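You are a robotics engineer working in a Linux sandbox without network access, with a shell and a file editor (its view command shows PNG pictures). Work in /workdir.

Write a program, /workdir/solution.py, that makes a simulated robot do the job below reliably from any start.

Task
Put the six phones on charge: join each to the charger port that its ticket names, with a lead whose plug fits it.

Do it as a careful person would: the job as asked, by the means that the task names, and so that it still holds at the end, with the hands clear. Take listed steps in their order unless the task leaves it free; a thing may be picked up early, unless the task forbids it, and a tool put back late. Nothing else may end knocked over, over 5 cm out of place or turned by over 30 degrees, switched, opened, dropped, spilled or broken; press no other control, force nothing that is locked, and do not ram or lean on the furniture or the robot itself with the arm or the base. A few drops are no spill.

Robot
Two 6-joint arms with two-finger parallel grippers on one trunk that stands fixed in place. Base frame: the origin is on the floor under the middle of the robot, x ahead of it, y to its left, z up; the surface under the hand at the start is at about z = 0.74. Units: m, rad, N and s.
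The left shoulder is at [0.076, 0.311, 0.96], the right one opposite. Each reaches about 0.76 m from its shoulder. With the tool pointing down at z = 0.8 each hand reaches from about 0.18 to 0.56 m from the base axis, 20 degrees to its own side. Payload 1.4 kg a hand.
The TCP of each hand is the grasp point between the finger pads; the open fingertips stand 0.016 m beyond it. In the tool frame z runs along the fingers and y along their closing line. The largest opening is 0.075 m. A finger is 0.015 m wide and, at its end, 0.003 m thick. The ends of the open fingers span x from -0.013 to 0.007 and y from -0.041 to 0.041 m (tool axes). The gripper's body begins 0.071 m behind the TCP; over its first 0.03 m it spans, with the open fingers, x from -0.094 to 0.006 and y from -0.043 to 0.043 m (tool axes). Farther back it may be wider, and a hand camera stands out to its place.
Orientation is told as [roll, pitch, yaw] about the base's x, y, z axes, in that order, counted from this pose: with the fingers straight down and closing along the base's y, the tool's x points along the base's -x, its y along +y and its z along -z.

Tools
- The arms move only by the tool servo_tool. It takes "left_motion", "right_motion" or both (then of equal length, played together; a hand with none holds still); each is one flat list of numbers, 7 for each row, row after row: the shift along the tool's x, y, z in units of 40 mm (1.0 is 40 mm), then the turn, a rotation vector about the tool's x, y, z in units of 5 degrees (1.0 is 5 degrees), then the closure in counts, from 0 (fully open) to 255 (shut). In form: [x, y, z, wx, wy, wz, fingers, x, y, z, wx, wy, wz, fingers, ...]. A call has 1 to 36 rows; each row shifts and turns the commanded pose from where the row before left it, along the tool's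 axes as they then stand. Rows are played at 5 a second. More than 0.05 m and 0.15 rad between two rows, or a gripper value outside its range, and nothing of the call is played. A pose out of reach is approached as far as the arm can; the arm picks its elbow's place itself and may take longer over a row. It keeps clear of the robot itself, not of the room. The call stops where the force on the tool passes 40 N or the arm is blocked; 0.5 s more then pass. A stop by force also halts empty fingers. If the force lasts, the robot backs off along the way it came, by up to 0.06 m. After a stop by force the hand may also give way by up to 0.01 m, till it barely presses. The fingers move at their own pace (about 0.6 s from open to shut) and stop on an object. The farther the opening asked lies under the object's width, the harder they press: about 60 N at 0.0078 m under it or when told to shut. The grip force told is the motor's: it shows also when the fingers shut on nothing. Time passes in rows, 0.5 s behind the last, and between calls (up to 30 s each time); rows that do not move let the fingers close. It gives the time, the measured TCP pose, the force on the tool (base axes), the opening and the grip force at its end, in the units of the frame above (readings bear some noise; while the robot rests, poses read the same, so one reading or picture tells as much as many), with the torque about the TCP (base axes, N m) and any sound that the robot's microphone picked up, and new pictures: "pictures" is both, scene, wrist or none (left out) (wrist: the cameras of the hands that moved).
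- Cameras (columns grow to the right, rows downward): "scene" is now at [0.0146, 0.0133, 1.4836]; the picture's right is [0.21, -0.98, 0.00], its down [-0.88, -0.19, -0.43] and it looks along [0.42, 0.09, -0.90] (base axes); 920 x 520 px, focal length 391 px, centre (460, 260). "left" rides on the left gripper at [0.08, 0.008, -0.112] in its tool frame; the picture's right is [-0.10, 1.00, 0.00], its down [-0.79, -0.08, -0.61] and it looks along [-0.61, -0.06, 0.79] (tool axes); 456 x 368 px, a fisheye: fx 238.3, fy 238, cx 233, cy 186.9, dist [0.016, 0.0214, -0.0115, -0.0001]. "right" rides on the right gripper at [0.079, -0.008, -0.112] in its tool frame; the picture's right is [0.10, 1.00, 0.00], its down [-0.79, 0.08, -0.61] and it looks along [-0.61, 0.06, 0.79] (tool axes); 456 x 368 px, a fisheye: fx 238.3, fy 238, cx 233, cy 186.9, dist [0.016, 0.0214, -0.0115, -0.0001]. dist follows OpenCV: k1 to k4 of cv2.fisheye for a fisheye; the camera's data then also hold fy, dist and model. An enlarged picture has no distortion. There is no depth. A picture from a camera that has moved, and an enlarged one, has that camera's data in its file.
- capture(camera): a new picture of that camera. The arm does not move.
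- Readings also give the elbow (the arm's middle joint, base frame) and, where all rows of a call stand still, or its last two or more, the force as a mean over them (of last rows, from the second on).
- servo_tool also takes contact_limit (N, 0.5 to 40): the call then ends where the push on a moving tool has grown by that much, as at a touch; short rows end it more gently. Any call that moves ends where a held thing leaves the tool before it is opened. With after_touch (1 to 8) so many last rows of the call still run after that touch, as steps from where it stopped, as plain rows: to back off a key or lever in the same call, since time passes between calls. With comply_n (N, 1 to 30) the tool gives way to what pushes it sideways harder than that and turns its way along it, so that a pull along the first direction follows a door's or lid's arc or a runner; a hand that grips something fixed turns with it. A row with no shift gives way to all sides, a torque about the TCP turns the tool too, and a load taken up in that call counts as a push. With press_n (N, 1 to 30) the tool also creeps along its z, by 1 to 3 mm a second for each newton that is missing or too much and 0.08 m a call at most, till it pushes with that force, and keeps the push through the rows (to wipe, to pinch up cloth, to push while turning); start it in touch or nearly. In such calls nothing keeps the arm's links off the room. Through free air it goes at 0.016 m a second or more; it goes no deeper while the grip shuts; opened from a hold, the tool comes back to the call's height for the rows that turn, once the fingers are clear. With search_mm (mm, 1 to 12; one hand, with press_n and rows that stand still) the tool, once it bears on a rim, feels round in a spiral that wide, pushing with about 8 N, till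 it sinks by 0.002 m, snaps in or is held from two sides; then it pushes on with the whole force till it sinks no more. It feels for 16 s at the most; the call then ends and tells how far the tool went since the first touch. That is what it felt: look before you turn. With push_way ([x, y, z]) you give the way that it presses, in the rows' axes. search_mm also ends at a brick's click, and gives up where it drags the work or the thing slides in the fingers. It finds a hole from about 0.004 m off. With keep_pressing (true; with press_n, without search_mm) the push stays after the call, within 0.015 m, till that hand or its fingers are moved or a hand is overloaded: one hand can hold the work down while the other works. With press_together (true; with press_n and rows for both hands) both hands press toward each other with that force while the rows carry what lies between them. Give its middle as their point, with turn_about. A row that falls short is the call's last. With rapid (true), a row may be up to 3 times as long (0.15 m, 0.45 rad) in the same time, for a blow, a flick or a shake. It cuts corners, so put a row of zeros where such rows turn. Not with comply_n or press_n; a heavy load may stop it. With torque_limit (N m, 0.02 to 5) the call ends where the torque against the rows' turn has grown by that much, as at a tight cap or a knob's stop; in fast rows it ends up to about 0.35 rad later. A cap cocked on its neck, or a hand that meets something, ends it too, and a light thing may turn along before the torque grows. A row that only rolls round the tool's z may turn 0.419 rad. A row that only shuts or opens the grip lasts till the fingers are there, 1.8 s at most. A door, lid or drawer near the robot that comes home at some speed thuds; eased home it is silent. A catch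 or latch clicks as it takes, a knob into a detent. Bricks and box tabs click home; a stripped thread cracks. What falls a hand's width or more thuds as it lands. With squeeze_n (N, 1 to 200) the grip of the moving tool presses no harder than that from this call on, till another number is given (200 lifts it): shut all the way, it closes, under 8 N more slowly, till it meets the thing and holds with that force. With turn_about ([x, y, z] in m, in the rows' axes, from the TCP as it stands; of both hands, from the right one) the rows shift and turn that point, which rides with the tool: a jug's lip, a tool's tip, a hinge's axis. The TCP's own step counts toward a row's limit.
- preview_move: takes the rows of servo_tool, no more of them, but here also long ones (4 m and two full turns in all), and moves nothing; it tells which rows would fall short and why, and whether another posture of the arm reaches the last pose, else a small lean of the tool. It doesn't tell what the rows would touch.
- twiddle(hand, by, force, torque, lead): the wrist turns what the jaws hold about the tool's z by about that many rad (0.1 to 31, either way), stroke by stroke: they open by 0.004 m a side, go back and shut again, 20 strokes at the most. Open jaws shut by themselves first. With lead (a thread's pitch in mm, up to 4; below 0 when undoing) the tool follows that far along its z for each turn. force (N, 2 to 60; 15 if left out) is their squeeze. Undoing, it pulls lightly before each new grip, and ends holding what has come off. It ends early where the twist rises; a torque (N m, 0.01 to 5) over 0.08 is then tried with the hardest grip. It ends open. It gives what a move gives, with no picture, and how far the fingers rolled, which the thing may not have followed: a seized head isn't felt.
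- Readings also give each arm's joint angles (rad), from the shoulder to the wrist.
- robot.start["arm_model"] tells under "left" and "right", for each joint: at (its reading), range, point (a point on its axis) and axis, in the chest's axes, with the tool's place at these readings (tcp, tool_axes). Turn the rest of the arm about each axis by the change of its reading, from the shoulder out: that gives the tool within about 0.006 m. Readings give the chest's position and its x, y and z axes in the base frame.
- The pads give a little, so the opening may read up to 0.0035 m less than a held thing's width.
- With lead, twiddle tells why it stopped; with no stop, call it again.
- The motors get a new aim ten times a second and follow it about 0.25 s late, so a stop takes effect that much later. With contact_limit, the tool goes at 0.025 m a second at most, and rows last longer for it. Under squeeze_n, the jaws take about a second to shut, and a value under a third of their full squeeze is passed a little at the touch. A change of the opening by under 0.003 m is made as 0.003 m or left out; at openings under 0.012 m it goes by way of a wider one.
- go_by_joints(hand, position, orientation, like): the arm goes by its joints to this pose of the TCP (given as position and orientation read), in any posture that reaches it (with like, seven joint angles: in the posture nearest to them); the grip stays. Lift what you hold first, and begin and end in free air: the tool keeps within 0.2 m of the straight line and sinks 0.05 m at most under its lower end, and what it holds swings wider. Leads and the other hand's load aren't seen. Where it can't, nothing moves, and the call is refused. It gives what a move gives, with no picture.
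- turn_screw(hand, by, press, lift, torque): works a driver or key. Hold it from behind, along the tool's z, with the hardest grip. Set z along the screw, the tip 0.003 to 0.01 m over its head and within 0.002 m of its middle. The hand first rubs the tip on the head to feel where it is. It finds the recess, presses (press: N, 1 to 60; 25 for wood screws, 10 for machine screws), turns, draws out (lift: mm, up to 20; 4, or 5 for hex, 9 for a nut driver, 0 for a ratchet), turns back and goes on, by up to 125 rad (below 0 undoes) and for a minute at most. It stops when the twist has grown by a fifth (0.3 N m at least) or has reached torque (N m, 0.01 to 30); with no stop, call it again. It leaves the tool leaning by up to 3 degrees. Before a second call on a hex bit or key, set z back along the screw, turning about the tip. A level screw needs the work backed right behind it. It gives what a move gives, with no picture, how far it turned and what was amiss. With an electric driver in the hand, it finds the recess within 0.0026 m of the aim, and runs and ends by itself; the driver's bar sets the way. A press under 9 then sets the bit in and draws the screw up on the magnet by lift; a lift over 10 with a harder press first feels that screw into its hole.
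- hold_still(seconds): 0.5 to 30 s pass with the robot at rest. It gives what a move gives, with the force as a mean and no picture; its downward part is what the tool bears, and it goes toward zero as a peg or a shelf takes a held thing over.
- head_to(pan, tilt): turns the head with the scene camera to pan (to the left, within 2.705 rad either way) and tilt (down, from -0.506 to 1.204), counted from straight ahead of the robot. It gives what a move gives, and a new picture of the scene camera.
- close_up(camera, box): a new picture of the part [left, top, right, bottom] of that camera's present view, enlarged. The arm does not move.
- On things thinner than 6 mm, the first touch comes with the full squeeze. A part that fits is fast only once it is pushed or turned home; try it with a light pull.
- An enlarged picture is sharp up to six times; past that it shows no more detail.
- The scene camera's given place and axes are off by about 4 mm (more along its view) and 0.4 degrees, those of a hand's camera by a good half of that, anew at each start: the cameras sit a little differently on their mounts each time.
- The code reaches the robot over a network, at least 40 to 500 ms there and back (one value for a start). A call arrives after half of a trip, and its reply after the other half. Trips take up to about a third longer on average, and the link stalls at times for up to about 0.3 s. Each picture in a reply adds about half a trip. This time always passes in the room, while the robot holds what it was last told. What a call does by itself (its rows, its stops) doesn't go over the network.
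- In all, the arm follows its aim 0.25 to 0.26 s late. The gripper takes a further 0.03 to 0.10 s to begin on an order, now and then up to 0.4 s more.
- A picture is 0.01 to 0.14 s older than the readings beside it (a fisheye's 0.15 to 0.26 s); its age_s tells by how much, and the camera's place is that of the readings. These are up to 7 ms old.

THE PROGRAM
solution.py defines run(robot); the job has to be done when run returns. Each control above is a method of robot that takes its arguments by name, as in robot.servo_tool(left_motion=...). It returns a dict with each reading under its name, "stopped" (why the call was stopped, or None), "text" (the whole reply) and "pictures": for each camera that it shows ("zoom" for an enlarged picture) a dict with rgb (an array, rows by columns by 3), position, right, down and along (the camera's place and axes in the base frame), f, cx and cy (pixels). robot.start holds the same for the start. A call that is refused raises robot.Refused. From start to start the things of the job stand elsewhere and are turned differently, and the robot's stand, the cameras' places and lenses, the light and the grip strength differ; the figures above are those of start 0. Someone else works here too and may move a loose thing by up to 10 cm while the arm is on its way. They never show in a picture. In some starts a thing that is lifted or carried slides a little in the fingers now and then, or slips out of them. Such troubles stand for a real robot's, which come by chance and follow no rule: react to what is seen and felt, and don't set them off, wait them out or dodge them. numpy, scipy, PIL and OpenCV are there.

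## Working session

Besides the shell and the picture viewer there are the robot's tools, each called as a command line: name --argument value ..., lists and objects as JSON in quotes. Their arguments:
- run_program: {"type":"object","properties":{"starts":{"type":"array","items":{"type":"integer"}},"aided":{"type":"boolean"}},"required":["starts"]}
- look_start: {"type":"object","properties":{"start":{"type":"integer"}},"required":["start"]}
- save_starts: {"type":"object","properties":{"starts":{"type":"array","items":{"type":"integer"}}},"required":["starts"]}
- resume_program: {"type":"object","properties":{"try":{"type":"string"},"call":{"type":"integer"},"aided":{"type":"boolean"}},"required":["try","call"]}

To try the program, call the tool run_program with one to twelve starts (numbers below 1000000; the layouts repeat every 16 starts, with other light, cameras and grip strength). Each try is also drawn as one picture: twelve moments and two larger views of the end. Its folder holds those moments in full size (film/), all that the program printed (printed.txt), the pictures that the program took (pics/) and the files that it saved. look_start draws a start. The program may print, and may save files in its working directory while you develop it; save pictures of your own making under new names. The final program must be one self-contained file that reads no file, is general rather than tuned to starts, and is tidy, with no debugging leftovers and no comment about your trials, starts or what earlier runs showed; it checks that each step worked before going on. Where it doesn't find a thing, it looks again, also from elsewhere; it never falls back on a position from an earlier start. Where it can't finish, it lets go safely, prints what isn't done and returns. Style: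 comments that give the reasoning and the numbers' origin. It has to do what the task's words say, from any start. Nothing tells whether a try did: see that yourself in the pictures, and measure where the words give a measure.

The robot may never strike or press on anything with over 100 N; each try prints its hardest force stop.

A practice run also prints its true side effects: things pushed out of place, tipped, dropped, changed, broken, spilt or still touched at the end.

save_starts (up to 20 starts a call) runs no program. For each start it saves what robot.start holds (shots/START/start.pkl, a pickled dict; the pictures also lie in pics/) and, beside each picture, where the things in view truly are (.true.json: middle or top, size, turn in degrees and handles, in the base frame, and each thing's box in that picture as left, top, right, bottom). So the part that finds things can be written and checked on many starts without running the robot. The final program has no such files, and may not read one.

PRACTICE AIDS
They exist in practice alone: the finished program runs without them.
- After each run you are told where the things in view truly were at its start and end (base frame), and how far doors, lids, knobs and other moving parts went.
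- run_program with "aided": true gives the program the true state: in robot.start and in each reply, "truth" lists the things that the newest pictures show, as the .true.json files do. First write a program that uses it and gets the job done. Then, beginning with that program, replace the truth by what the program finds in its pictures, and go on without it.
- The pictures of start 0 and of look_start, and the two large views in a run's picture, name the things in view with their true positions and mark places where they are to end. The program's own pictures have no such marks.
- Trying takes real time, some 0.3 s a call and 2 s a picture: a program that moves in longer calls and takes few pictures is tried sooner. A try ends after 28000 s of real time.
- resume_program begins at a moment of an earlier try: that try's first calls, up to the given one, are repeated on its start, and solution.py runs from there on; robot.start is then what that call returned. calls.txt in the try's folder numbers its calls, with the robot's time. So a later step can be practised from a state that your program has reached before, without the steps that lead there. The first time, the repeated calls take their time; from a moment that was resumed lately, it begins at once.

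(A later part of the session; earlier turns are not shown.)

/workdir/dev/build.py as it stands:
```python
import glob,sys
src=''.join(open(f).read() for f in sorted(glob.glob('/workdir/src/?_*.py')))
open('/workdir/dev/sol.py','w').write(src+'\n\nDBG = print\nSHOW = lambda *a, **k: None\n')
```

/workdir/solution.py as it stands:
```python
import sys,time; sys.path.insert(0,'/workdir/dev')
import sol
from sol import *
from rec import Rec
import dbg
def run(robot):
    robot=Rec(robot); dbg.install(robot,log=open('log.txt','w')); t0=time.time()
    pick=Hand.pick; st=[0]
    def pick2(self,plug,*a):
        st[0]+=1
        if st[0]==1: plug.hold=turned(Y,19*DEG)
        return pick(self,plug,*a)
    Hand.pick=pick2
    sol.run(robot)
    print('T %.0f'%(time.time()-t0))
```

```bash
cd /workdir && python3 dev/build.py && python3 dev/final.py solution.py && wc -l solution.py && head -60 solution.py && cat dev/wrapper.py
```

```text
1676 lines
1675 solution.py
"""Put six phones on charge.

The head camera finds the charger and the phones, reads the tickets, and after every step shows where
the leads lie. A hand takes a plug off the mat, sees with its own camera how the plug sits and where
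the port is, rubs the tip over the port till it catches, and pushes till the catch is heard to snap.
A step that fails leaves the hand empty and parked, and the next look at the table decides what follows.

Lengths are in mm and angles in rad, unless said otherwise. Poses are 4 x 4 matrices. The station frame
has its origin on the mat under the middle of the charger's face, x into the charger, y to the left, z up.
"""
from collections import Counter
from contextlib import suppress
from itertools import combinations, permutations, product

import cv2
import numpy as np
from scipy import ndimage
from scipy.linalg import block_diag
from scipy.optimize import linear_sum_assignment
from scipy.spatial.transform import Rotation

DEG = np.pi / 180
X, Y, Z = np.eye(3)


class Setback(Exception):
    """A step did not work out; the hand has to let go and the table be looked at anew."""


# ---------------------------------------------------------------- geometry

def rigid(shift=(0, 0, 0), turn=np.eye(3)):
    pose = np.eye(4)
    pose[:3, :3], pose[:3, 3] = turn, shift
    return pose


def turned(axis, angle):
    return rigid(turn=Rotation.from_rotvec(np.multiply(axis, angle)).as_matrix())


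def motion(six):
    """The pose that a shift and a rotation vector stand for."""
    return rigid(six[:3], Rotation.from_rotvec(six[3:]).as_matrix())


def as_six(pose):
    return np.r_[pose[:3, 3], Rotation.from_matrix(pose[:3, :3]).as_rotvec()]


def inverse(pose):
    return rigid(-pose[:3, :3].T @ pose[:3, 3], pose[:3, :3].T)


def carry(pose, points):
    return np.asarray(points, float) @ pose[:3, :3].T + pose[:3, 3]


def between(start, end, part):
    """The pose so far along the straight way from start to end."""
import sys,time; sys.path.insert(0,'/workdir/dev')
import sol
from rec import Rec
import dbg
def run(robot):
    robot=Rec(robot); dbg.install(robot,log=open('log.txt','w')); t0=time.time()
    sol.run(robot)
    print('T %.0f'%(time.time()-t0))
```

run_program --starts '[32,34,36,38]'

```text
start 32: the program ran to its end; ended at 791 s after 524 calls; force stops 0; side effects: none; picture: runs/034_start32/film.png
truly, at the start (base frame, m): white lead middle [0.346, -0.005, 0.742]; white wide plug middle [0.488, -0.022, 0.744], turned -105.0 degrees; white small plug middle [0.478, -0.062, 0.744], turned -105.0 degrees; black lead middle [0.37, 0.342, 0.742]; black wide plug middle [0.514, 0.342, 0.744], turned -98.0 degrees; black pin plug middle [0.511, 0.3, 0.744], turned -98.0 degrees; yellow lead middle [0.37, -0.192, 0.742]; yellow wide plug middle [0.514, -0.171, 0.744], turned -112.0 degrees; yellow small plug middle [0.499, -0.21, 0.744], turned -112.0 degrees; teal lead middle [0.333, 0.289, 0.743]; teal wide plug middle [0.468, 0.248, 0.744], turned -110.0 degrees; teal small plug middle [0.455, 0.208, 0.744], turned -117.0 degrees; pink lead middle [0.301, 0.136, 0.742]; pink wide plug middle [0.433, 0.081, 0.744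], turned -121.0 degrees; pink small plug middle [0.412, 0.044, 0.744], turned -121.0 degrees; brown lead middle [0.275, -0.083, 0.742]
truly, at the end (base frame, m): white lead middle [0.411, -0.017, 0.75]; white wide plug middle [0.531, 0.105, 0.772], turned -90.0 degrees; white small plug middle [0.531, -0.146, 0.772], turned -90.0 degrees; black lead middle [0.441, 0.149, 0.756]; black wide plug middle [0.53, 0.003, 0.772], turned -91.0 degrees; black pin plug middle [0.535, 0.271, 0.772], turned -89.0 degrees; yellow lead middle [0.404, -0.146, 0.749]; yellow wide plug middle [0.53, -0.031, 0.772], turned -90.0 degrees; yellow small plug middle [0.531, -0.234, 0.772], turned -90.0 degrees; teal lead middle [0.435, 0.208, 0.755]; teal wide plug middle [0.531, 0.071, 0.772], turned -90.0 degrees; teal small plug middle [0.532, 0.359, 0.772], turned -90.0 degrees; pink lead middle [0.423, 0.06, 0.754]; pink wide plug middle [0.53, -0.065, 0.772], turned -91.0 degrees; pink small plug middle [0.531, 0.186, 0.771], turned -90.0 degrees; brown lead middle [0.431, -0.141, 0.752]

start 34: the program ran to its end; ended at 813 s after 492 calls; force stops 0; side effects: none; picture: runs/034_start34/film.png
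truly, at the start (base frame, m): white lead middle [0.325, 0.043, 0.743]; white wide plug middle [0.465, 0.013, 0.744], turned -112.0 degrees; white small plug middle [0.451, -0.027, 0.744], turned -111.0 degrees; black lead middle [0.337, 0.402, 0.742]; black wide plug middle [0.468, 0.344, 0.744], turned -122.0 degrees; black pin plug middle [0.449, 0.306, 0.744], turned -122.0 degrees; yellow lead middle [0.273, -0.22, 0.742]; yellow wide plug middle [0.413, -0.247, 0.744], turned -110.0 degrees; yellow small plug middle [0.4, -0.287, 0.744], turned -110.0 degrees; teal lead middle [0.313, 0.187, 0.742]; teal wide plug middle [0.45, 0.231, 0.744], turned -81.0 degrees; teal small plug middle [0.457, 0.189, 0.744], turned -81.0 degrees; pink lead middle [0.311, 0.113, 0.743]; pink wide plug middle [0.456, 0.128, 0.744], turned -91.0 degrees; pink small plug middle [0.45, 0.088, 0.744], turned -92.0 degrees; brown lead middle [0.337, -0.193, 0.742]
truly, at the end (base frame, m): white lead middle [0.406, -0.018, 0.75]; white wide plug middle [0.531, 0.105, 0.772], turned -90.0 degrees; white small plug middle [0.531, -0.146, 0.772], turned -90.0 degrees; black lead middle [0.415, 0.145, 0.76]; black wide plug middle [0.53, 0.003, 0.772], turned -90.0 degrees; black pin plug middle [0.534, 0.272, 0.772], turned 90.0 degrees; yellow lead middle [0.399, -0.129, 0.752]; yellow wide plug middle [0.53, -0.031, 0.771], turned -90.0 degrees; yellow small plug middle [0.531, -0.234, 0.771], turned -90.0 degrees; teal lead middle [0.434, 0.212, 0.756]; teal wide plug middle [0.53, 0.071, 0.771], turned -90.0 degrees; teal small plug middle [0.531, 0.36, 0.772], turned -89.0 degrees; pink lead middle [0.424, 0.059, 0.752]; pink wide plug middle [0.53, -0.065, 0.772], turned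 -90.0 degrees; pink small plug middle [0.531, 0.186, 0.772], turned -90.0 degrees; brown lead middle [0.432, -0.138, 0.754]

start 36: the program ran to its end; ended at 879 s after 606 calls; force stops 0; side effects: none; picture: runs/034_start36/film.png
truly, at the start (base frame, m): white lead middle [0.309, -0.064, 0.742]; white wide plug middle [0.451, -0.047, 0.744], turned -92.0 degrees; white small plug middle [0.45, -0.089, 0.744], turned -92.0 degrees; black lead middle [0.337, 0.281, 0.742]; black wide plug middle [0.479, 0.293, 0.744], turned -94.0 degrees; black pin plug middle [0.481, 0.25, 0.744], turned -94.0 degrees; yellow lead middle [0.315, -0.32, 0.742]; yellow wide plug middle [0.453, -0.284, 0.744], turned -84.0 degrees; yellow small plug middle [0.458, -0.326, 0.744], turned -84.0 degrees; teal lead middle [0.362, 0.137, 0.742]; teal wide plug middle [0.483, 0.213, 0.744], turned -66.0 degrees; teal small plug middle [0.501, 0.175, 0.744], turned -66.0 degrees; pink lead middle [0.294, 0.036, 0.742]; pink wide plug middle [0.434, 0.066, 0.744], turned -87.0 degrees; pink small plug middle [0.437, 0.024, 0.744], turned -87.0 degrees; brown lead middle [0.372, -0.169, 0.742]
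truly, at the end (base frame, m): white lead middle [0.407, -0.014, 0.751]; white wide plug middle [0.53, 0.105, 0.772], turned -90.0 degrees; white small plug middle [0.532, -0.146, 0.772], turned -90.0 degrees; black lead middle [0.438, 0.142, 0.757]; black wide plug middle [0.531, 0.003, 0.772], turned -90.0 degrees; black pin plug middle [0.535, 0.272, 0.772], turned -90.0 degrees; yellow lead middle [0.399, -0.13, 0.752]; yellow wide plug middle [0.53, -0.031, 0.772], turned -90.0 degrees; yellow small plug middle [0.532, -0.234, 0.772], turned -90.0 degrees; teal lead middle [0.441, 0.21, 0.755]; teal wide plug middle [0.531, 0.071, 0.772], turned -90.0 degrees; teal small plug middle [0.531, 0.36, 0.772], turned -89.0 degrees; pink lead middle [0.429, 0.069, 0.754]; pink wide plug middle [0.53, -0.065, 0.772], turned -90.0 degrees; pink small plug middle [0.532, 0.186, 0.772], turned -90.0 degrees; brown lead middle [0.43, -0.142, 0.752]

start 38: the program ran to its end; ended at 1085 s after 639 calls; force stops 0; side effects: none; picture: runs/034_start38/film.png
truly, at the start (base frame, m): white lead middle [0.354, -0.001, 0.743]; white wide plug middle [0.491, -0.037, 0.744], turned -112.0 degrees; white small plug middle [0.478, -0.077, 0.744], turned -113.0 degrees; black lead middle [0.359, 0.327, 0.742]; black wide plug middle [0.495, 0.371, 0.744], turned -80.0 degrees; black pin plug middle [0.507, 0.33, 0.744], turned -80.0 degrees; yellow lead middle [0.278, -0.307, 0.742]; yellow wide plug middle [0.396, -0.226, 0.744], turned -64.0 degrees; yellow small plug middle [0.415, -0.263, 0.744], turned -64.0 degrees; teal lead middle [0.362, 0.175, 0.742]; teal wide plug middle [0.488, 0.185, 0.744], turned -66.0 degrees; teal small plug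 middle [0.506, 0.147, 0.744], turned -67.0 degrees; pink lead middle [0.332, 0.044, 0.743]; pink wide plug middle [0.45, 0.126, 0.744], turned -66.0 degrees; pink small plug middle [0.468, 0.088, 0.744], turned -64.0 degrees; brown lead middle [0.324, -0.142, 0.742]
truly, at the end (base frame, m): white lead middle [0.432, -0.004, 0.753]; white wide plug middle [0.531, 0.105, 0.772], turned -90.0 degrees; white small plug middle [0.531, -0.145, 0.772], turned -91.0 degrees; black lead middle [0.422, 0.146, 0.753]; black wide plug middle [0.53, 0.003, 0.771], turned -91.0 degrees; black pin plug middle [0.535, 0.272, 0.772], turned -90.0 degrees; yellow lead middle [0.401, -0.135, 0.752]; yellow wide plug middle [0.53, -0.031, 0.772], turned -90.0 degrees; yellow small plug middle [0.532, -0.234, 0.772], turned -90.0 degrees; teal lead middle [0.439, 0.216, 0.751]; teal wide plug middle [0.53, 0.071, 0.772], turned -90.0 degrees; teal small plug middle [0.531, 0.36, 0.772], turned -90.0 degrees; pink lead middle [0.48, -0.002, 0.767]; pink wide plug middle [0.531, -0.065, 0.772], turned -90.0 degrees; pink small plug middle [0.531, 0.185, 0.772], turned -88.0 degrees; brown lead middle [0.431, -0.143, 0.752]
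```

```bash
cd /workdir && for s in 32 34 36 38; do echo == $s; cat runs/034_start$s/printed.txt | tail -8; done; ls runs | tail -5
```

```text
== 32
== 34
== 36
== 38
033_start25
034_start32
034_start34
034_start36
034_start38
```

View /workdir/runs/034_start38/film.png

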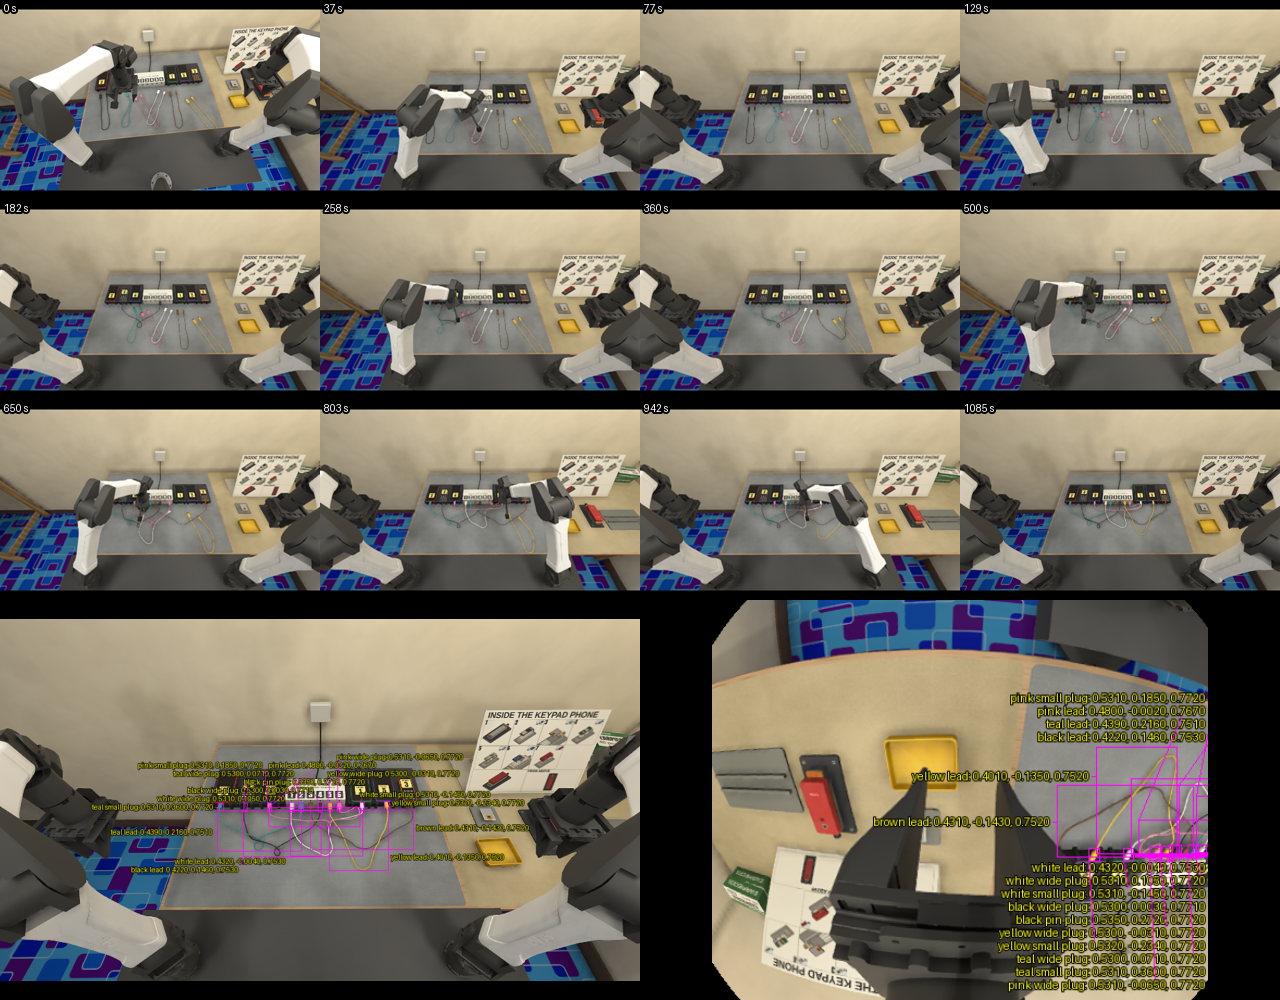

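```bash
cd /workdir && ls runs/034_start38/pics | head -12; ls runs/034_start38/pics | wc -l; ls runs/034_start38/pics | tail -8; cat src/h_job.py
```

```text
000_left.json
000_left.png
000_right.json
000_right.png
000_scene.json
000_scene.png
003_scene.json
003_scene.png
004_zoom.json
004_zoom.png
005_zoom.json
005_zoom.png
400
693_zoom.json
693_zoom.png
694_zoom.json
694_zoom.png
695_zoom.json
695_zoom.png
696_zoom.json
696_zoom.png


# ---------------------------------------------------------------- the job

MAT_SPOTS = [(-125, 215, 0), (-125, -215, 0), (-310, 200, 0), (-310, -200, 0)]  # four enlarged pictures show the mat
TRIES = 14  # for each port


def line_through(*points):
    """Points all along a polyline."""
    return np.vstack([np.linspace(start, end, 20) for start, end in zip(points, points[1:])])


def overlap(line, plug):
    """How much a cord along a line will cover a plug (0 to 1)."""
    return np.exp(-(np.linalg.norm(line - plug.middle[:2], axis=1).min() / 28) ** 2)


class Job:
    def __init__(self, robot):
        self.head = Head(robot)
        self.hands = [Hand(robot, side) for side in ("left", "right")]
        self.table = None
        self.leads = {}         # colour: the two ports that it is to join
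        self.tries = Counter()  # by port
        self.reasons = {}       # port: what last went wrong with it
        self.letdowns = []      # sightings at which no plug could be taken
        self.snapped = {}       # port: the colour of the plug that was heard to go home in it
        self.suspects = []      # ports whose plugs may have come loose
        self.busy = None        # the hand that is not parked

    def look(self):
        self.table = Table([self.head.zoom(spot, 460) for spot in MAT_SPOTS], self.head.station)
        SHOW('image', 'plan', flatten(self.table.views, lattice(np.arange(-330.0, 60), np.arange(-460.0, 460), 5))[::-1, ::-1])

    def share_out(self):
        """Give each phone a lead that fits it, so that the leads have the least way to go."""
        self.look()
        cost = np.zeros((len(COLOURS), len(self.head.jobs)))
        for i, colour in enumerate(COLOURS):
            found = {kind: self.table.sightings(colour, kind) for kind in SHAPES}
            DBG(colour, {kind: [round(float(plug.quality), 2) for plug in found[kind]] for kind in found})
            for j, (phone, port) in enumerate(self.head.jobs):
                for wide, plug in product(found["wide"][:1], found[phone.kind]):
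                    if np.linalg.norm(plug.middle - wide.middle) > 15:
                        way = (plug.middle[1] - phone.place[1]) ** 2 + (wide.middle[1] - port.place[1]) ** 2
                        cost[i, j] = min(cost[i, j], way / 3000 ** 2 - plug.quality)
        leads, jobs = linear_sum_assignment(cost)
        self.leads = {list(COLOURS)[i]: self.head.jobs[j] for i, j in zip(leads, jobs)}
        DBG({colour: job[0].name for colour, job in self.leads.items()})
        return cost[leads, jobs].max() < -0.8

    def check_ports(self):
        """Note which plugs are still in their ports. A plug pops as its catch lets go, so that each
        pop which no empty port accounts for makes suspects of those that aren't seen to be straight and home."""
        pops = sum(hand.heard.pop("pop", 0) for hand in self.hands)
        doubts = {}
        for port, colour in self.snapped.items():
            plug = self.table.at_port(port, colour)
            DBG('at', port.name, plug, '%.2f x %.1f a %.1f' % (plug.quality, plug.pose[0, 3], heading(plug.pose) / DEG))
            if self.table.gapes(port):
                if port.colour: DBG('NOTE lost', port.name, plug)
                port.colour, pops = None, pops - bool(port.colour)
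            elif plug.quality > 0.6:
                if not port.colour: DBG('NOTE back', port.name, plug)
                port.colour = colour
                doubts[port] = max(-plug.pose[0, 3], abs(heading(plug.pose)) / (5 * DEG))
                if plug.pose[0, 3] < -2:
                    self.suspects.append(port)
            else:  # another cord may cover it, and a black plug hardly shows before a dark cradle
                doubts[port] = 0.6
        if pops > 0:
            self.suspects = sorted((port for port in doubts if doubts[port] > 0.5), key=doubts.get)
        self.suspects = [port for port in dict.fromkeys(self.suspects) if port.colour and self.tries[port] < TRIES]

    def loose_plugs(self):
        """For each empty port the best sighting of its plug."""
        def trust(plug):
            return plug.quality - 0.1 * sum(np.linalg.norm(plug.middle - place) < 12 for place in self.letdowns)

        plugs = {}
        for colour, ports in self.leads.items():
            taken = []
            for port in sorted(ports, key=lambda port: port.kind != "wide"):  # a wide plug passes for any other
                if not port.colour:
                    seen = [plug for plug in self.table.sightings(colour, port.kind)
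                            if all(np.linalg.norm(plug.middle - other.middle) > 15 for other in taken)]
                    if seen:
                        plugs[port] = max(seen, key=trust)
                        taken.append(plugs[port])
        return plugs

    def next_port(self, plugs):
        """A lead is finished before the next is begun, and in the order in which the finished ones
        cover the fewest plugs. Plugs near the station count most, as there is least room to get at them.
        A lead that lies on another goes before it, as it would be dragged into a tangle."""
        def harm(first, later):
            one, other = (port.place[1] for port in self.leads[first])
            laid = line_through((0, one), (-50, one), (-190, (one + other) / 2), (-50, other), (0, other))
            covered = sum((overlap(laid, plug) + overlap(laid - (40, 0), plug))
                          * (1 + 2 * ramp(plug.middle[0], -110, -50))
                          for plug in plugs.values() if plug.colour == later)
            return covered + 2.5 * (on_top[first][later] > on_top[later][first])

        def first_end_cost(port):
            plug, y = plugs[port], port.place[1]
            laid = line_through((0, y), (-50, y), carry(plug.pose, -220 * X)[:2])
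            partners = [other for other in plugs.values() if other.colour == plug.colour and other is not plug]
            return sum(overlap(laid, other) for other in partners) - plug.middle[0] / 150 + self.tries[port]

        def beneath(port):
            solid = self.head.station.plug_in(port)
            return [other for other in ports if other is not port
                    and clearance(plugs[other].grasp(), plugs[other].shape.width + SPARE, solid) < 3]

        on_top = {colour: Counter() for colour in COLOURS}
        for plug in plugs.values():
            on_top[plug.colour] += self.table.lying_on(plug)
        DBG('ontop', {colour: {k: int(v) for k, v in counts.items()} for colour, counts in on_top.items() if counts})
        turn = min(self.tries[port] // 3 for port in plugs)  # after three tries the others get their turn
        ports = [port for port in plugs if self.tries[port] // 3 == turn]
        begun = [port for port in ports if any(end.colour for end in self.leads[plugs[port].colour])]
        colours = sorted({plugs[port].colour for port in begun or ports})
        harms = {pair: harm(*pair) for pair in permutations(colours, 2)}
        order = min(permutations(colours), key=lambda order: sum(harms[pair] for pair in combinations(order, 2)))
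        port = min((port for port in ports if plugs[port].colour == order[0]), key=first_end_cost)
        for _ in range(3):  # whatever lies right under that port has to be fetched first
            port = next(iter(beneath(port)), port)
        return port

    def approach(self, plug, clutter):
        """Where the fingers can land clear of everything, how far they then have to slide the plug back
        to shed the cords that lie across its nose, and the room that they have."""
        opening, solids = plug.shape.width + SPARE, self.head.station.obstacles()
        # Close to the station they take it farther back, at a flatter angle, and more squarely to the face.
        for back, flatter, squarer in ((0, 0, 0), (2, 5, 0), (4, 10, 0), (5, 10, 12)):
            skew = np.clip(-heading(plug.pose), -squarer * DEG, squarer * DEG)
            plug.hold = rigid(-back * X) @ turned(Z, skew) @ turned(Y, -flatter * DEG)
            if clearance(plug.grasp(), opening - 4, solids) > 1:
                break
        options = []
        for landing in range(-42, 22, 3):
            tool = plug.grasp(landing)
            firm = min(clearance(pose, opening - 4, solids) for pose in (tool, plug.grasp()))
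            room = min(clearance(tool, opening, clutter), 7) if firm > 1 else firm - 10
            options.append((room - abs(landing) / 15, landing, room))
        _, landing, room = max(options)
        nose = GRIP_AT * plug.shape.length + plug.shape.tip + 8
        x, y, _ = carry(inverse(plug.footing()), clutter).T
        across = x[(x > landing) & (x < nose) & (np.abs(y) < plug.shape.width / 2 + 3)]
        return landing, nose - across.min(initial=nose), room

    def tow(self, plug, cord, clutter):
        """Draw a plug that is hemmed in back along its cord, to where there is the most room for the
        fingers. They take the nearest free stretch of the cord and go the way that stays clearest of the others."""
        solids = self.head.station.obstacles()

        def room(place, opening):
            firm = clearance(grasp_pose(place), opening, solids)
            return min(clearance(grasp_pose(place), opening, clutter), 5) if firm > 2 else -np.inf

        if len(cord) < 10:
            return False
        steps = max(range(8, min(len(cord), 24)),  # about 5 cm, in the cord's steps of 4 mm
                    key=lambda k: room(cord[k], plug.shape.width + SPARE) - abs(k - 13) / 4)
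        options = []
        for (count, place), angle in product(enumerate(cord[2:]), (0, -25, 25, -50, 50)):
            shift = -4 * steps * (place @ turned(Z, angle * DEG))[:3, 0]
            for facing in (0, np.pi):
                way = [rigid(shift * part) @ place @ turned(Z, facing) for part in (0, 0.3, 0.6, 1)]
                rooms = [room(place, CORD + SPARE) for place in way]
                if rooms[0] > -1.5 and min(rooms) > -np.inf:
                    options.append((2 * rooms[0] + np.mean(rooms) - count / 3 - abs(angle) / 20 - facing, way, shift))
        for _, way, shift in sorted(options, key=lambda option: -option[0])[:60]:
            for hand in sorted(self.hands, key=lambda hand: -hand.sign * way[0][1, 3]):
                if all(hand.can_grasp(grasp_pose(place)) for place in way):
                    DBG('NOTE tow', hand.side, way[0][:3, 3].round()[:2], shift.round()[:2])
                    self.busy = hand
                    hand.tow(way[0], shift)
                    return True
        return False

    def connect(self, plug, port):
        """Plug in a plug, or else bring it into a better place for the next try."""
        cord = self.table.cord_behind(plug)
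        clutter = self.table.clutter(plug, cord)
        for taken in (plug, plug.about_face()):  # a wrist cannot roll all the way round
            landing, slide, room = self.approach(taken, clutter)
            hands = [hand for hand in self.hands
                     if all(hand.can_grasp(taken.grasp(ahead)) for ahead in (landing, 0, -slide))]
            if hands:
                break
        DBG('MOVE', plug, plug.middle.round()[:2], round(heading(plug.pose) / DEG), port.name, [hand.side[0] for hand in hands], 'q%.2f' % plug.quality, 'land %d slide %.0f room %.0f' % (landing, slide, room), '' if taken is plug else 'REVERSED', 'HOLD%d' % -taken.hold[0, 3] if taken.hold[0, 3] else '')
        # A plug that is hemmed in is towed; as it may spring back, each other try is made all the same.
        barred, tries = not hands or room < -8, self.tries[port]
        if (barred or room < 1 and tries % 2 == 1 or tries in (5, 8, 11)) and self.tow(plug, cord, clutter):
            return
        try:
            if barred:
                raise Setback(f"neither the {plug} nor its cord can be reached")
            side = plug.middle[1] + port.place[1]
            self.busy = max(hands, key=lambda hand: (hand.can_serve(port), hand.sign * side))
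            self.busy.pick(taken, landing, slide)
        except Setback:
            self.letdowns.append(plug.middle)
            raise
        if taken is not plug:
            headings = np.copysign(np.arange(140, 50, -10), heading(taken.pose))  # turned as far as the wrist goes
            self.busy.put_down(self.table.clear_spots(plug.colour, plug.middle[1]), headings)
        elif not self.busy.can_serve(port):  # it is laid out for the other hand
            DBG('NOTE handed over')
            self.busy.put_down(self.table.clear_spots(plug.colour, port.place[1]))
        else:
            self.busy.insert(port)
            self.snapped[port] = port.colour

    def reseat(self, plug, port):
        self.busy = max(self.hands, key=lambda hand: (hand.can_serve(port), hand.sign * port.place[1]))
        DBG('MOVE', plug, 'reseat', port.name, [self.busy.side])
        if self.busy.reseat(plug, port):
            self.suspects.clear()

    def attempt(self, step, plug, port):
        """Run one step, and leave the hand empty and parked whatever comes of it."""
        self.tries[port] += 1
        self.busy = None
        try:
            step(plug, port)
        except Setback as setback:
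            DBG('SETBACK', setback)
            self.reasons[port] = setback
            if self.busy and self.busy.plug and not port.colour:
                with suppress(Setback):
                    self.busy.put_down(self.table.clear_spots(plug.colour, port.place[1]))
        if self.busy:
            self.busy.withdraw()

    def prepare(self):
        for hand in self.hands:
            hand.park()
        if not any(self.head.survey() and self.share_out() for _ in range(3)):
            raise Setback("the charger, six phones and their leads were not all found")
        for hand in self.hands:
            try:
                hand.calibrate(self.head)
            finally:
                hand.withdraw()

    def work(self):
        while True:
            self.look()
            self.check_ports()
            if self.suspects:
                port = self.suspects.pop()
                self.attempt(self.reseat, self.table.at_port(port, port.colour), port)
                continue
            plugs = {port: plug for port, plug in self.loose_plugs().items() if self.tries[port] < TRIES}
            if not plugs:
                return
            port = self.next_port(plugs)
            self.attempt(self.connect, plugs[port], port)


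def run(robot):
    job = Job(robot)
    try:
        job.prepare()
        job.work()
    except Setback as setback:
        print("Not done:", setback)
    for phone, port in job.head.jobs:
        reasons = [str(job.reasons.get(end, "no plug was found")) for end in (phone, port) if not end.colour]
        if reasons:
            print(f"Not done: {phone.name} is not joined to {port.name} ({'; '.join(reasons)}).")
    DBG('DONE', len(job.head.station.filled()))
```

```bash
cd /workdir && cat src/c_scene.py | head -230
```

```text
# ---------------------------------------------------------------- the head camera

MAT_IN_BASE = 740.0  # the task gives the height of the surface


def best_match(image, template):
    """Score and middle (row, column) of the place where a template fits an image best."""
    score = cv2.matchTemplate(image, template.astype(np.float32), cv2.TM_CCOEFF_NORMED)
    at = np.unravel_index(score.argmax(), score.shape)
    return score[at], np.array(at) + (np.array(template.shape) - 1) / 2


def find_charger(view):
    """Pose of the station in the base frame, from the white top with its six black plates."""
    step = 2.0
    plan = lattice(np.arange(-10, 75, step), np.arange(-116, 117, step), CHARGER_TOP)
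    template = (plan[..., 0] > -30) & (np.abs(plan[..., 1]) < CHARGER_HALF)
    on_plate = np.abs(plan[..., 1] % PORT_PITCH - PORT_PITCH / 2) < NUMBER_HALF[1]
    template = template * (1 - 0.7 * (on_plate & (np.abs(plan[..., 0] - NUMBER_X) < NUMBER_HALF[0])))
    field = lattice(np.arange(-450, 450, step), np.arange(-550, 550, step), CHARGER_TOP)
    found = []
    for yaw in np.arange(-30, 31, 2) * DEG:
        frame = rigid((500, 0, MAT_IN_BASE)) @ turned(Z, yaw)
        score, at = best_match(flatten([view], carry(frame, field)).mean(2), template)
        found.append((score, frame @ rigid(field[0, 0] + np.r_[at * step, 0] - plan.mean((0, 1)))))
    score, pose = max(found, key=lambda pair: pair[0])
    return pose if score > 0.55 else None


def glyph(image):
    """The largest bright blot of a grey image, cut out and scaled to a common size."""
    labels, _ = ndimage.label(image > (np.percentile(image, 5) + np.percentile(image, 95)) / 2)
    largest = 1 + np.bincount(labels.ravel())[1:].argmax()
    rows, columns = ndimage.find_objects(labels)[largest - 1]
    middle, half = (columns.start + columns.stop - 1) / 2, (rows.stop - rows.start) * 0.35
    grid = lattice(np.linspace(rows.start, rows.stop - 1, 40), np.linspace(middle - half, middle + half, 28), 0)
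    shape = cv2.GaussianBlur(sample((labels == largest).astype(np.float32), grid[..., 1::-1]), (0, 0), 1.0)
    shape -= shape.mean()
    return shape.ravel() / np.linalg.norm(shape)


def find_opening(views, y, kind, slack):
    """How well (up to 1) and at which y the station's face shows an empty port: a dark opening in a light rim."""
    step = 0.2
    near = lattice(0, np.arange(-8, 8.1, step), np.arange(-4, 4.1, step))
    face = lattice(0, y + np.arange(-8 - slack, 8.1 + slack, step), PORT_HEIGHT + np.arange(-6, 6.1, step))
    if kind == "pin":
        gap = np.linalg.norm(near, axis=2) - OPENING[kind][0]
    else:
        gap = (np.abs(near[..., 1:]) - OPENING[kind]).max(2)
    light = (gap > 0) * np.where((gap < 0.7) | (kind == "wide"), 1, 0.4)  # the charger is white all round
    score, (row, _) = best_match(flatten(views, face).min(2), ndimage.gaussian_filter(light, 2))
    return score, face[0, 0, 1] + row * step


class Head:
    """The scene camera: surveys the station once and shows the mat whenever it is asked to."""

    def __init__(self, robot):
        self.robot = robot
        self.station = Station()
        self.overview = None
        self.correction = np.eye(4)  # from the base frame, as this camera has it, to the station frame
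        self.jobs = []               # (a phone's port, the charger port that its ticket names)

    def zoom(self, point, width):
        """An enlarged picture that is about so many mm wide at a point."""
        self.overview.pose = self.correction @ self.overview.told
        size = self.overview.size
        half = np.maximum(width / 2 * self.overview.f / carry(inverse(self.overview.pose), point)[2], size[0] / 12)
        half = half * size / size[0]
        middle = np.clip(self.overview.project(point), half, size - half)
        box = [int(v) for v in np.r_[middle - half, middle + half]]
        return View(self.robot.close_up(camera="scene", box=box)["pictures"]["zoom"], self.correction)

    def survey(self):
        """Find the charger, the phones and their ports, and read the tickets."""
        for pan, tilt in ((0.0, 0.95), (0.0, 0.85), (0.25, 0.95), (-0.25, 0.95), (0.0, 1.1)):
            self.overview = View(self.robot.head_to(pan=pan, tilt=tilt)["pictures"]["scene"])
            pose = find_charger(self.overview)
            if pose is None:
                continue
            self.station, self.correction = Station(), inverse(pose)
            self.register(self.zoom((20, 0, 40), 300), spread((6, 6, 6), (0.5, 0.5, 2)))
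            views = [self.zoom((40, y, 40), 360) for y in (270, 0, -270)]
            self.find_phones(views)
            if len(self.station.phones) == 6 and self.read_tickets(views):
                return True
        return False

    def register(self, view, doubt):
        _, count, _ = self.station.locate(view, doubt)
        if count > 100:
            self.correction = view.pose @ inverse(view.told)

    def find_phones(self, views):
        """Each yellow ticket marks a phone; its port is in the end face, in line with the ticket."""
        plan = lattice(np.arange(10, 130, 0.5), np.arange(-440, 440, 0.5), PHONE_TOP)
        image = flatten(views, plan)
        yellow = image[..., :2].min(2) - image[..., 2]
        labels, _ = ndimage.label(ndimage.binary_fill_holes(yellow > 0.5 * np.percentile(yellow, 97)))
        for rows, columns in reversed(sorted(ndimage.find_objects(labels), key=lambda box: box[1].start)):
            patch = plan[rows, columns].reshape(-1, 3)
            if np.abs(np.ptp(patch, axis=0)[:2] / 2 - TICKET_HALF).max() > 2.5:
                continue
            ticket = patch.mean(0)
            view = max(views, key=lambda v: -abs(v.project(ticket)[0] - v.size[0] / 2))
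            _, y, kind = max((*find_opening([view], ticket[1], kind, 5), kind) for kind in ("small", "pin"))
            edges = panel_edges(ticket, X * TICKET_HALF[0], Y * TICKET_HALF[1], -1)
            shift = fit_edges(view, inverse(view.pose), edges, spread((2, 2, 0.01), 0.001), (1.5, 0.7))[0]
            self.station.phones.append(Port(f"phone {len(self.station.phones) + 1} from the left", kind, y))
            self.station.tickets.append(ticket + shift[:3])

    def read_tickets(self, views):
        """The tickets are in the type of the charger's own numbers, which so serve as patterns."""
        numbers = [glyph(flatten(views, lattice(np.arange(15, -15, -0.3), np.arange(12, -12, -0.3), 0)
                                 + (NUMBER_X, port.place[1], CHARGER_TOP)).mean(2)) for port in self.station.charger]
        written = [glyph(-flatten(views, lattice(np.arange(10, -19.5, -0.3), np.arange(14, -14, -0.3), 0)
                                  + ticket).mean(2)) for ticket in self.station.tickets]
        likeness = np.array(written) @ np.array(numbers).T
        phones, ports = linear_sum_assignment(-likeness)
        self.jobs = [(self.station.phones[i], self.station.charger[j]) for i, j in zip(phones, ports)]
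        return likeness[phones, ports].min() > 0.6
```

```bash
cd /workdir && python3 - <<'E'
import cv2,glob,numpy as np,json
rows=[]
for s in (32,34,36,38):
    fs=sorted(glob.glob(f'runs/034_start{s}/pics/*_zoom.png'))
    a=[cv2.imread(f) for f in fs[-4:-2]]
    a=[cv2.resize(x,(800,int(800*x.shape[0]/x.shape[1]))) for x in a]
    rows.append(np.hstack([x[:min(y.shape[0] for y in a)] for x in a])[:330])
cv2.imwrite('v/a.png',np.vstack(rows))
E
```

```text
(no output)
```

View /workdir/v/a.png

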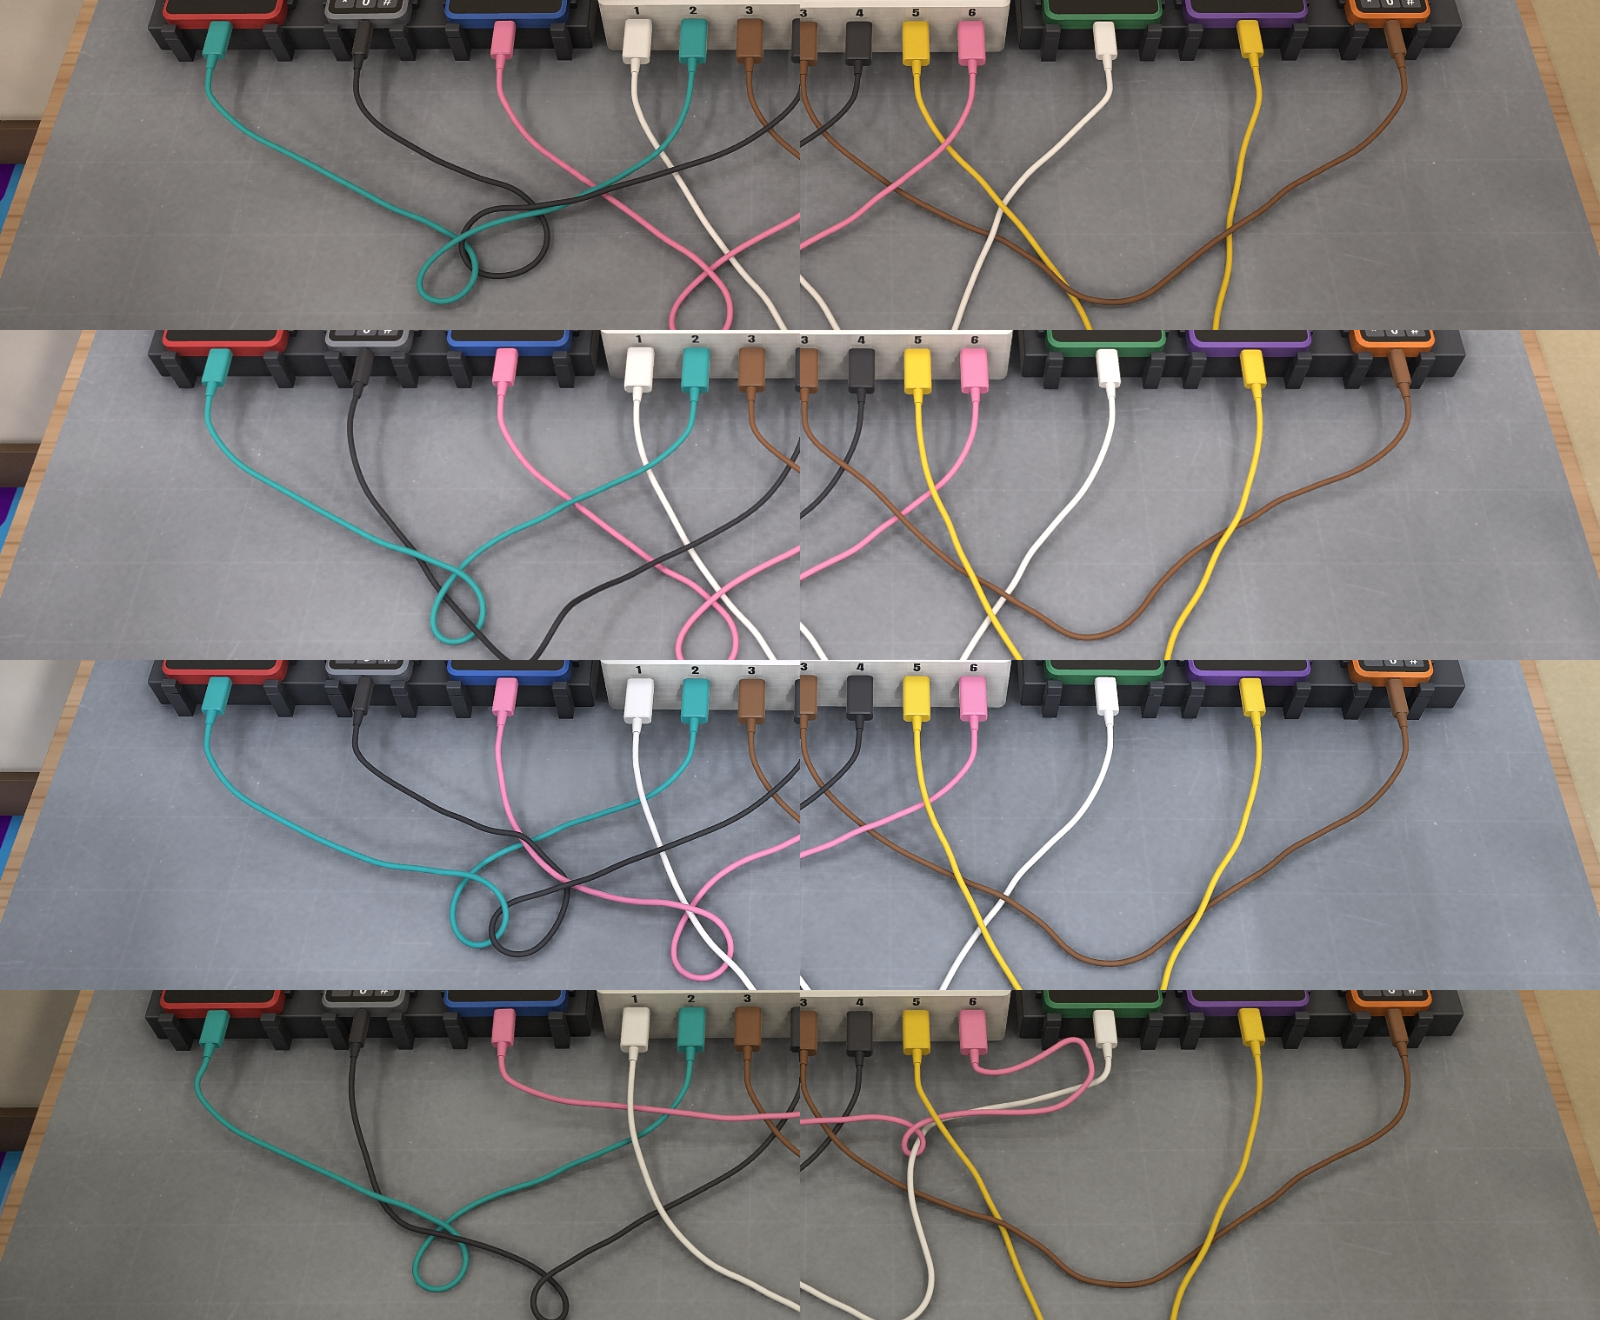

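```bash
cd /workdir && python3 - <<'E'
import cv2,glob,numpy as np,json
rows=[]
for s in (32,34,36,38):
    fs=sorted(glob.glob(f'runs/034_start{s}/pics/*_zoom.png'))
    a=[cv2.imread(f) for f in (fs[1],fs[3])]
    a=[cv2.resize(x,(600,int(600*x.shape[0]/x.shape[1]))) for x in a]
    rows.append(np.hstack([x[:min(y.shape[0] for y in a)] for x in a])[40:230])
cv2.imwrite('v/a.png',np.vstack(rows))
E
```

```text
(no output)
```

View /workdir/v/a.png

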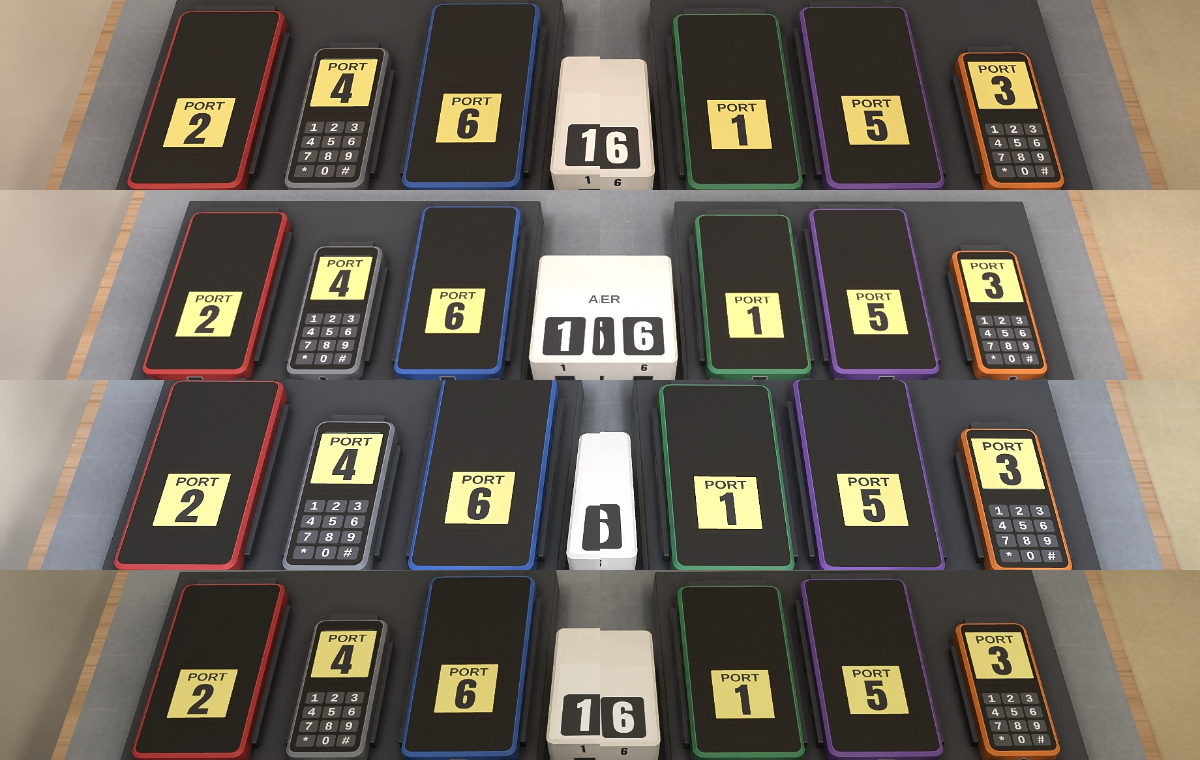

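```bash
cd /workdir && cp solution.py dev/final_034.py && cp dev/wrapper.py solution.py
```

```text
(no output)
```

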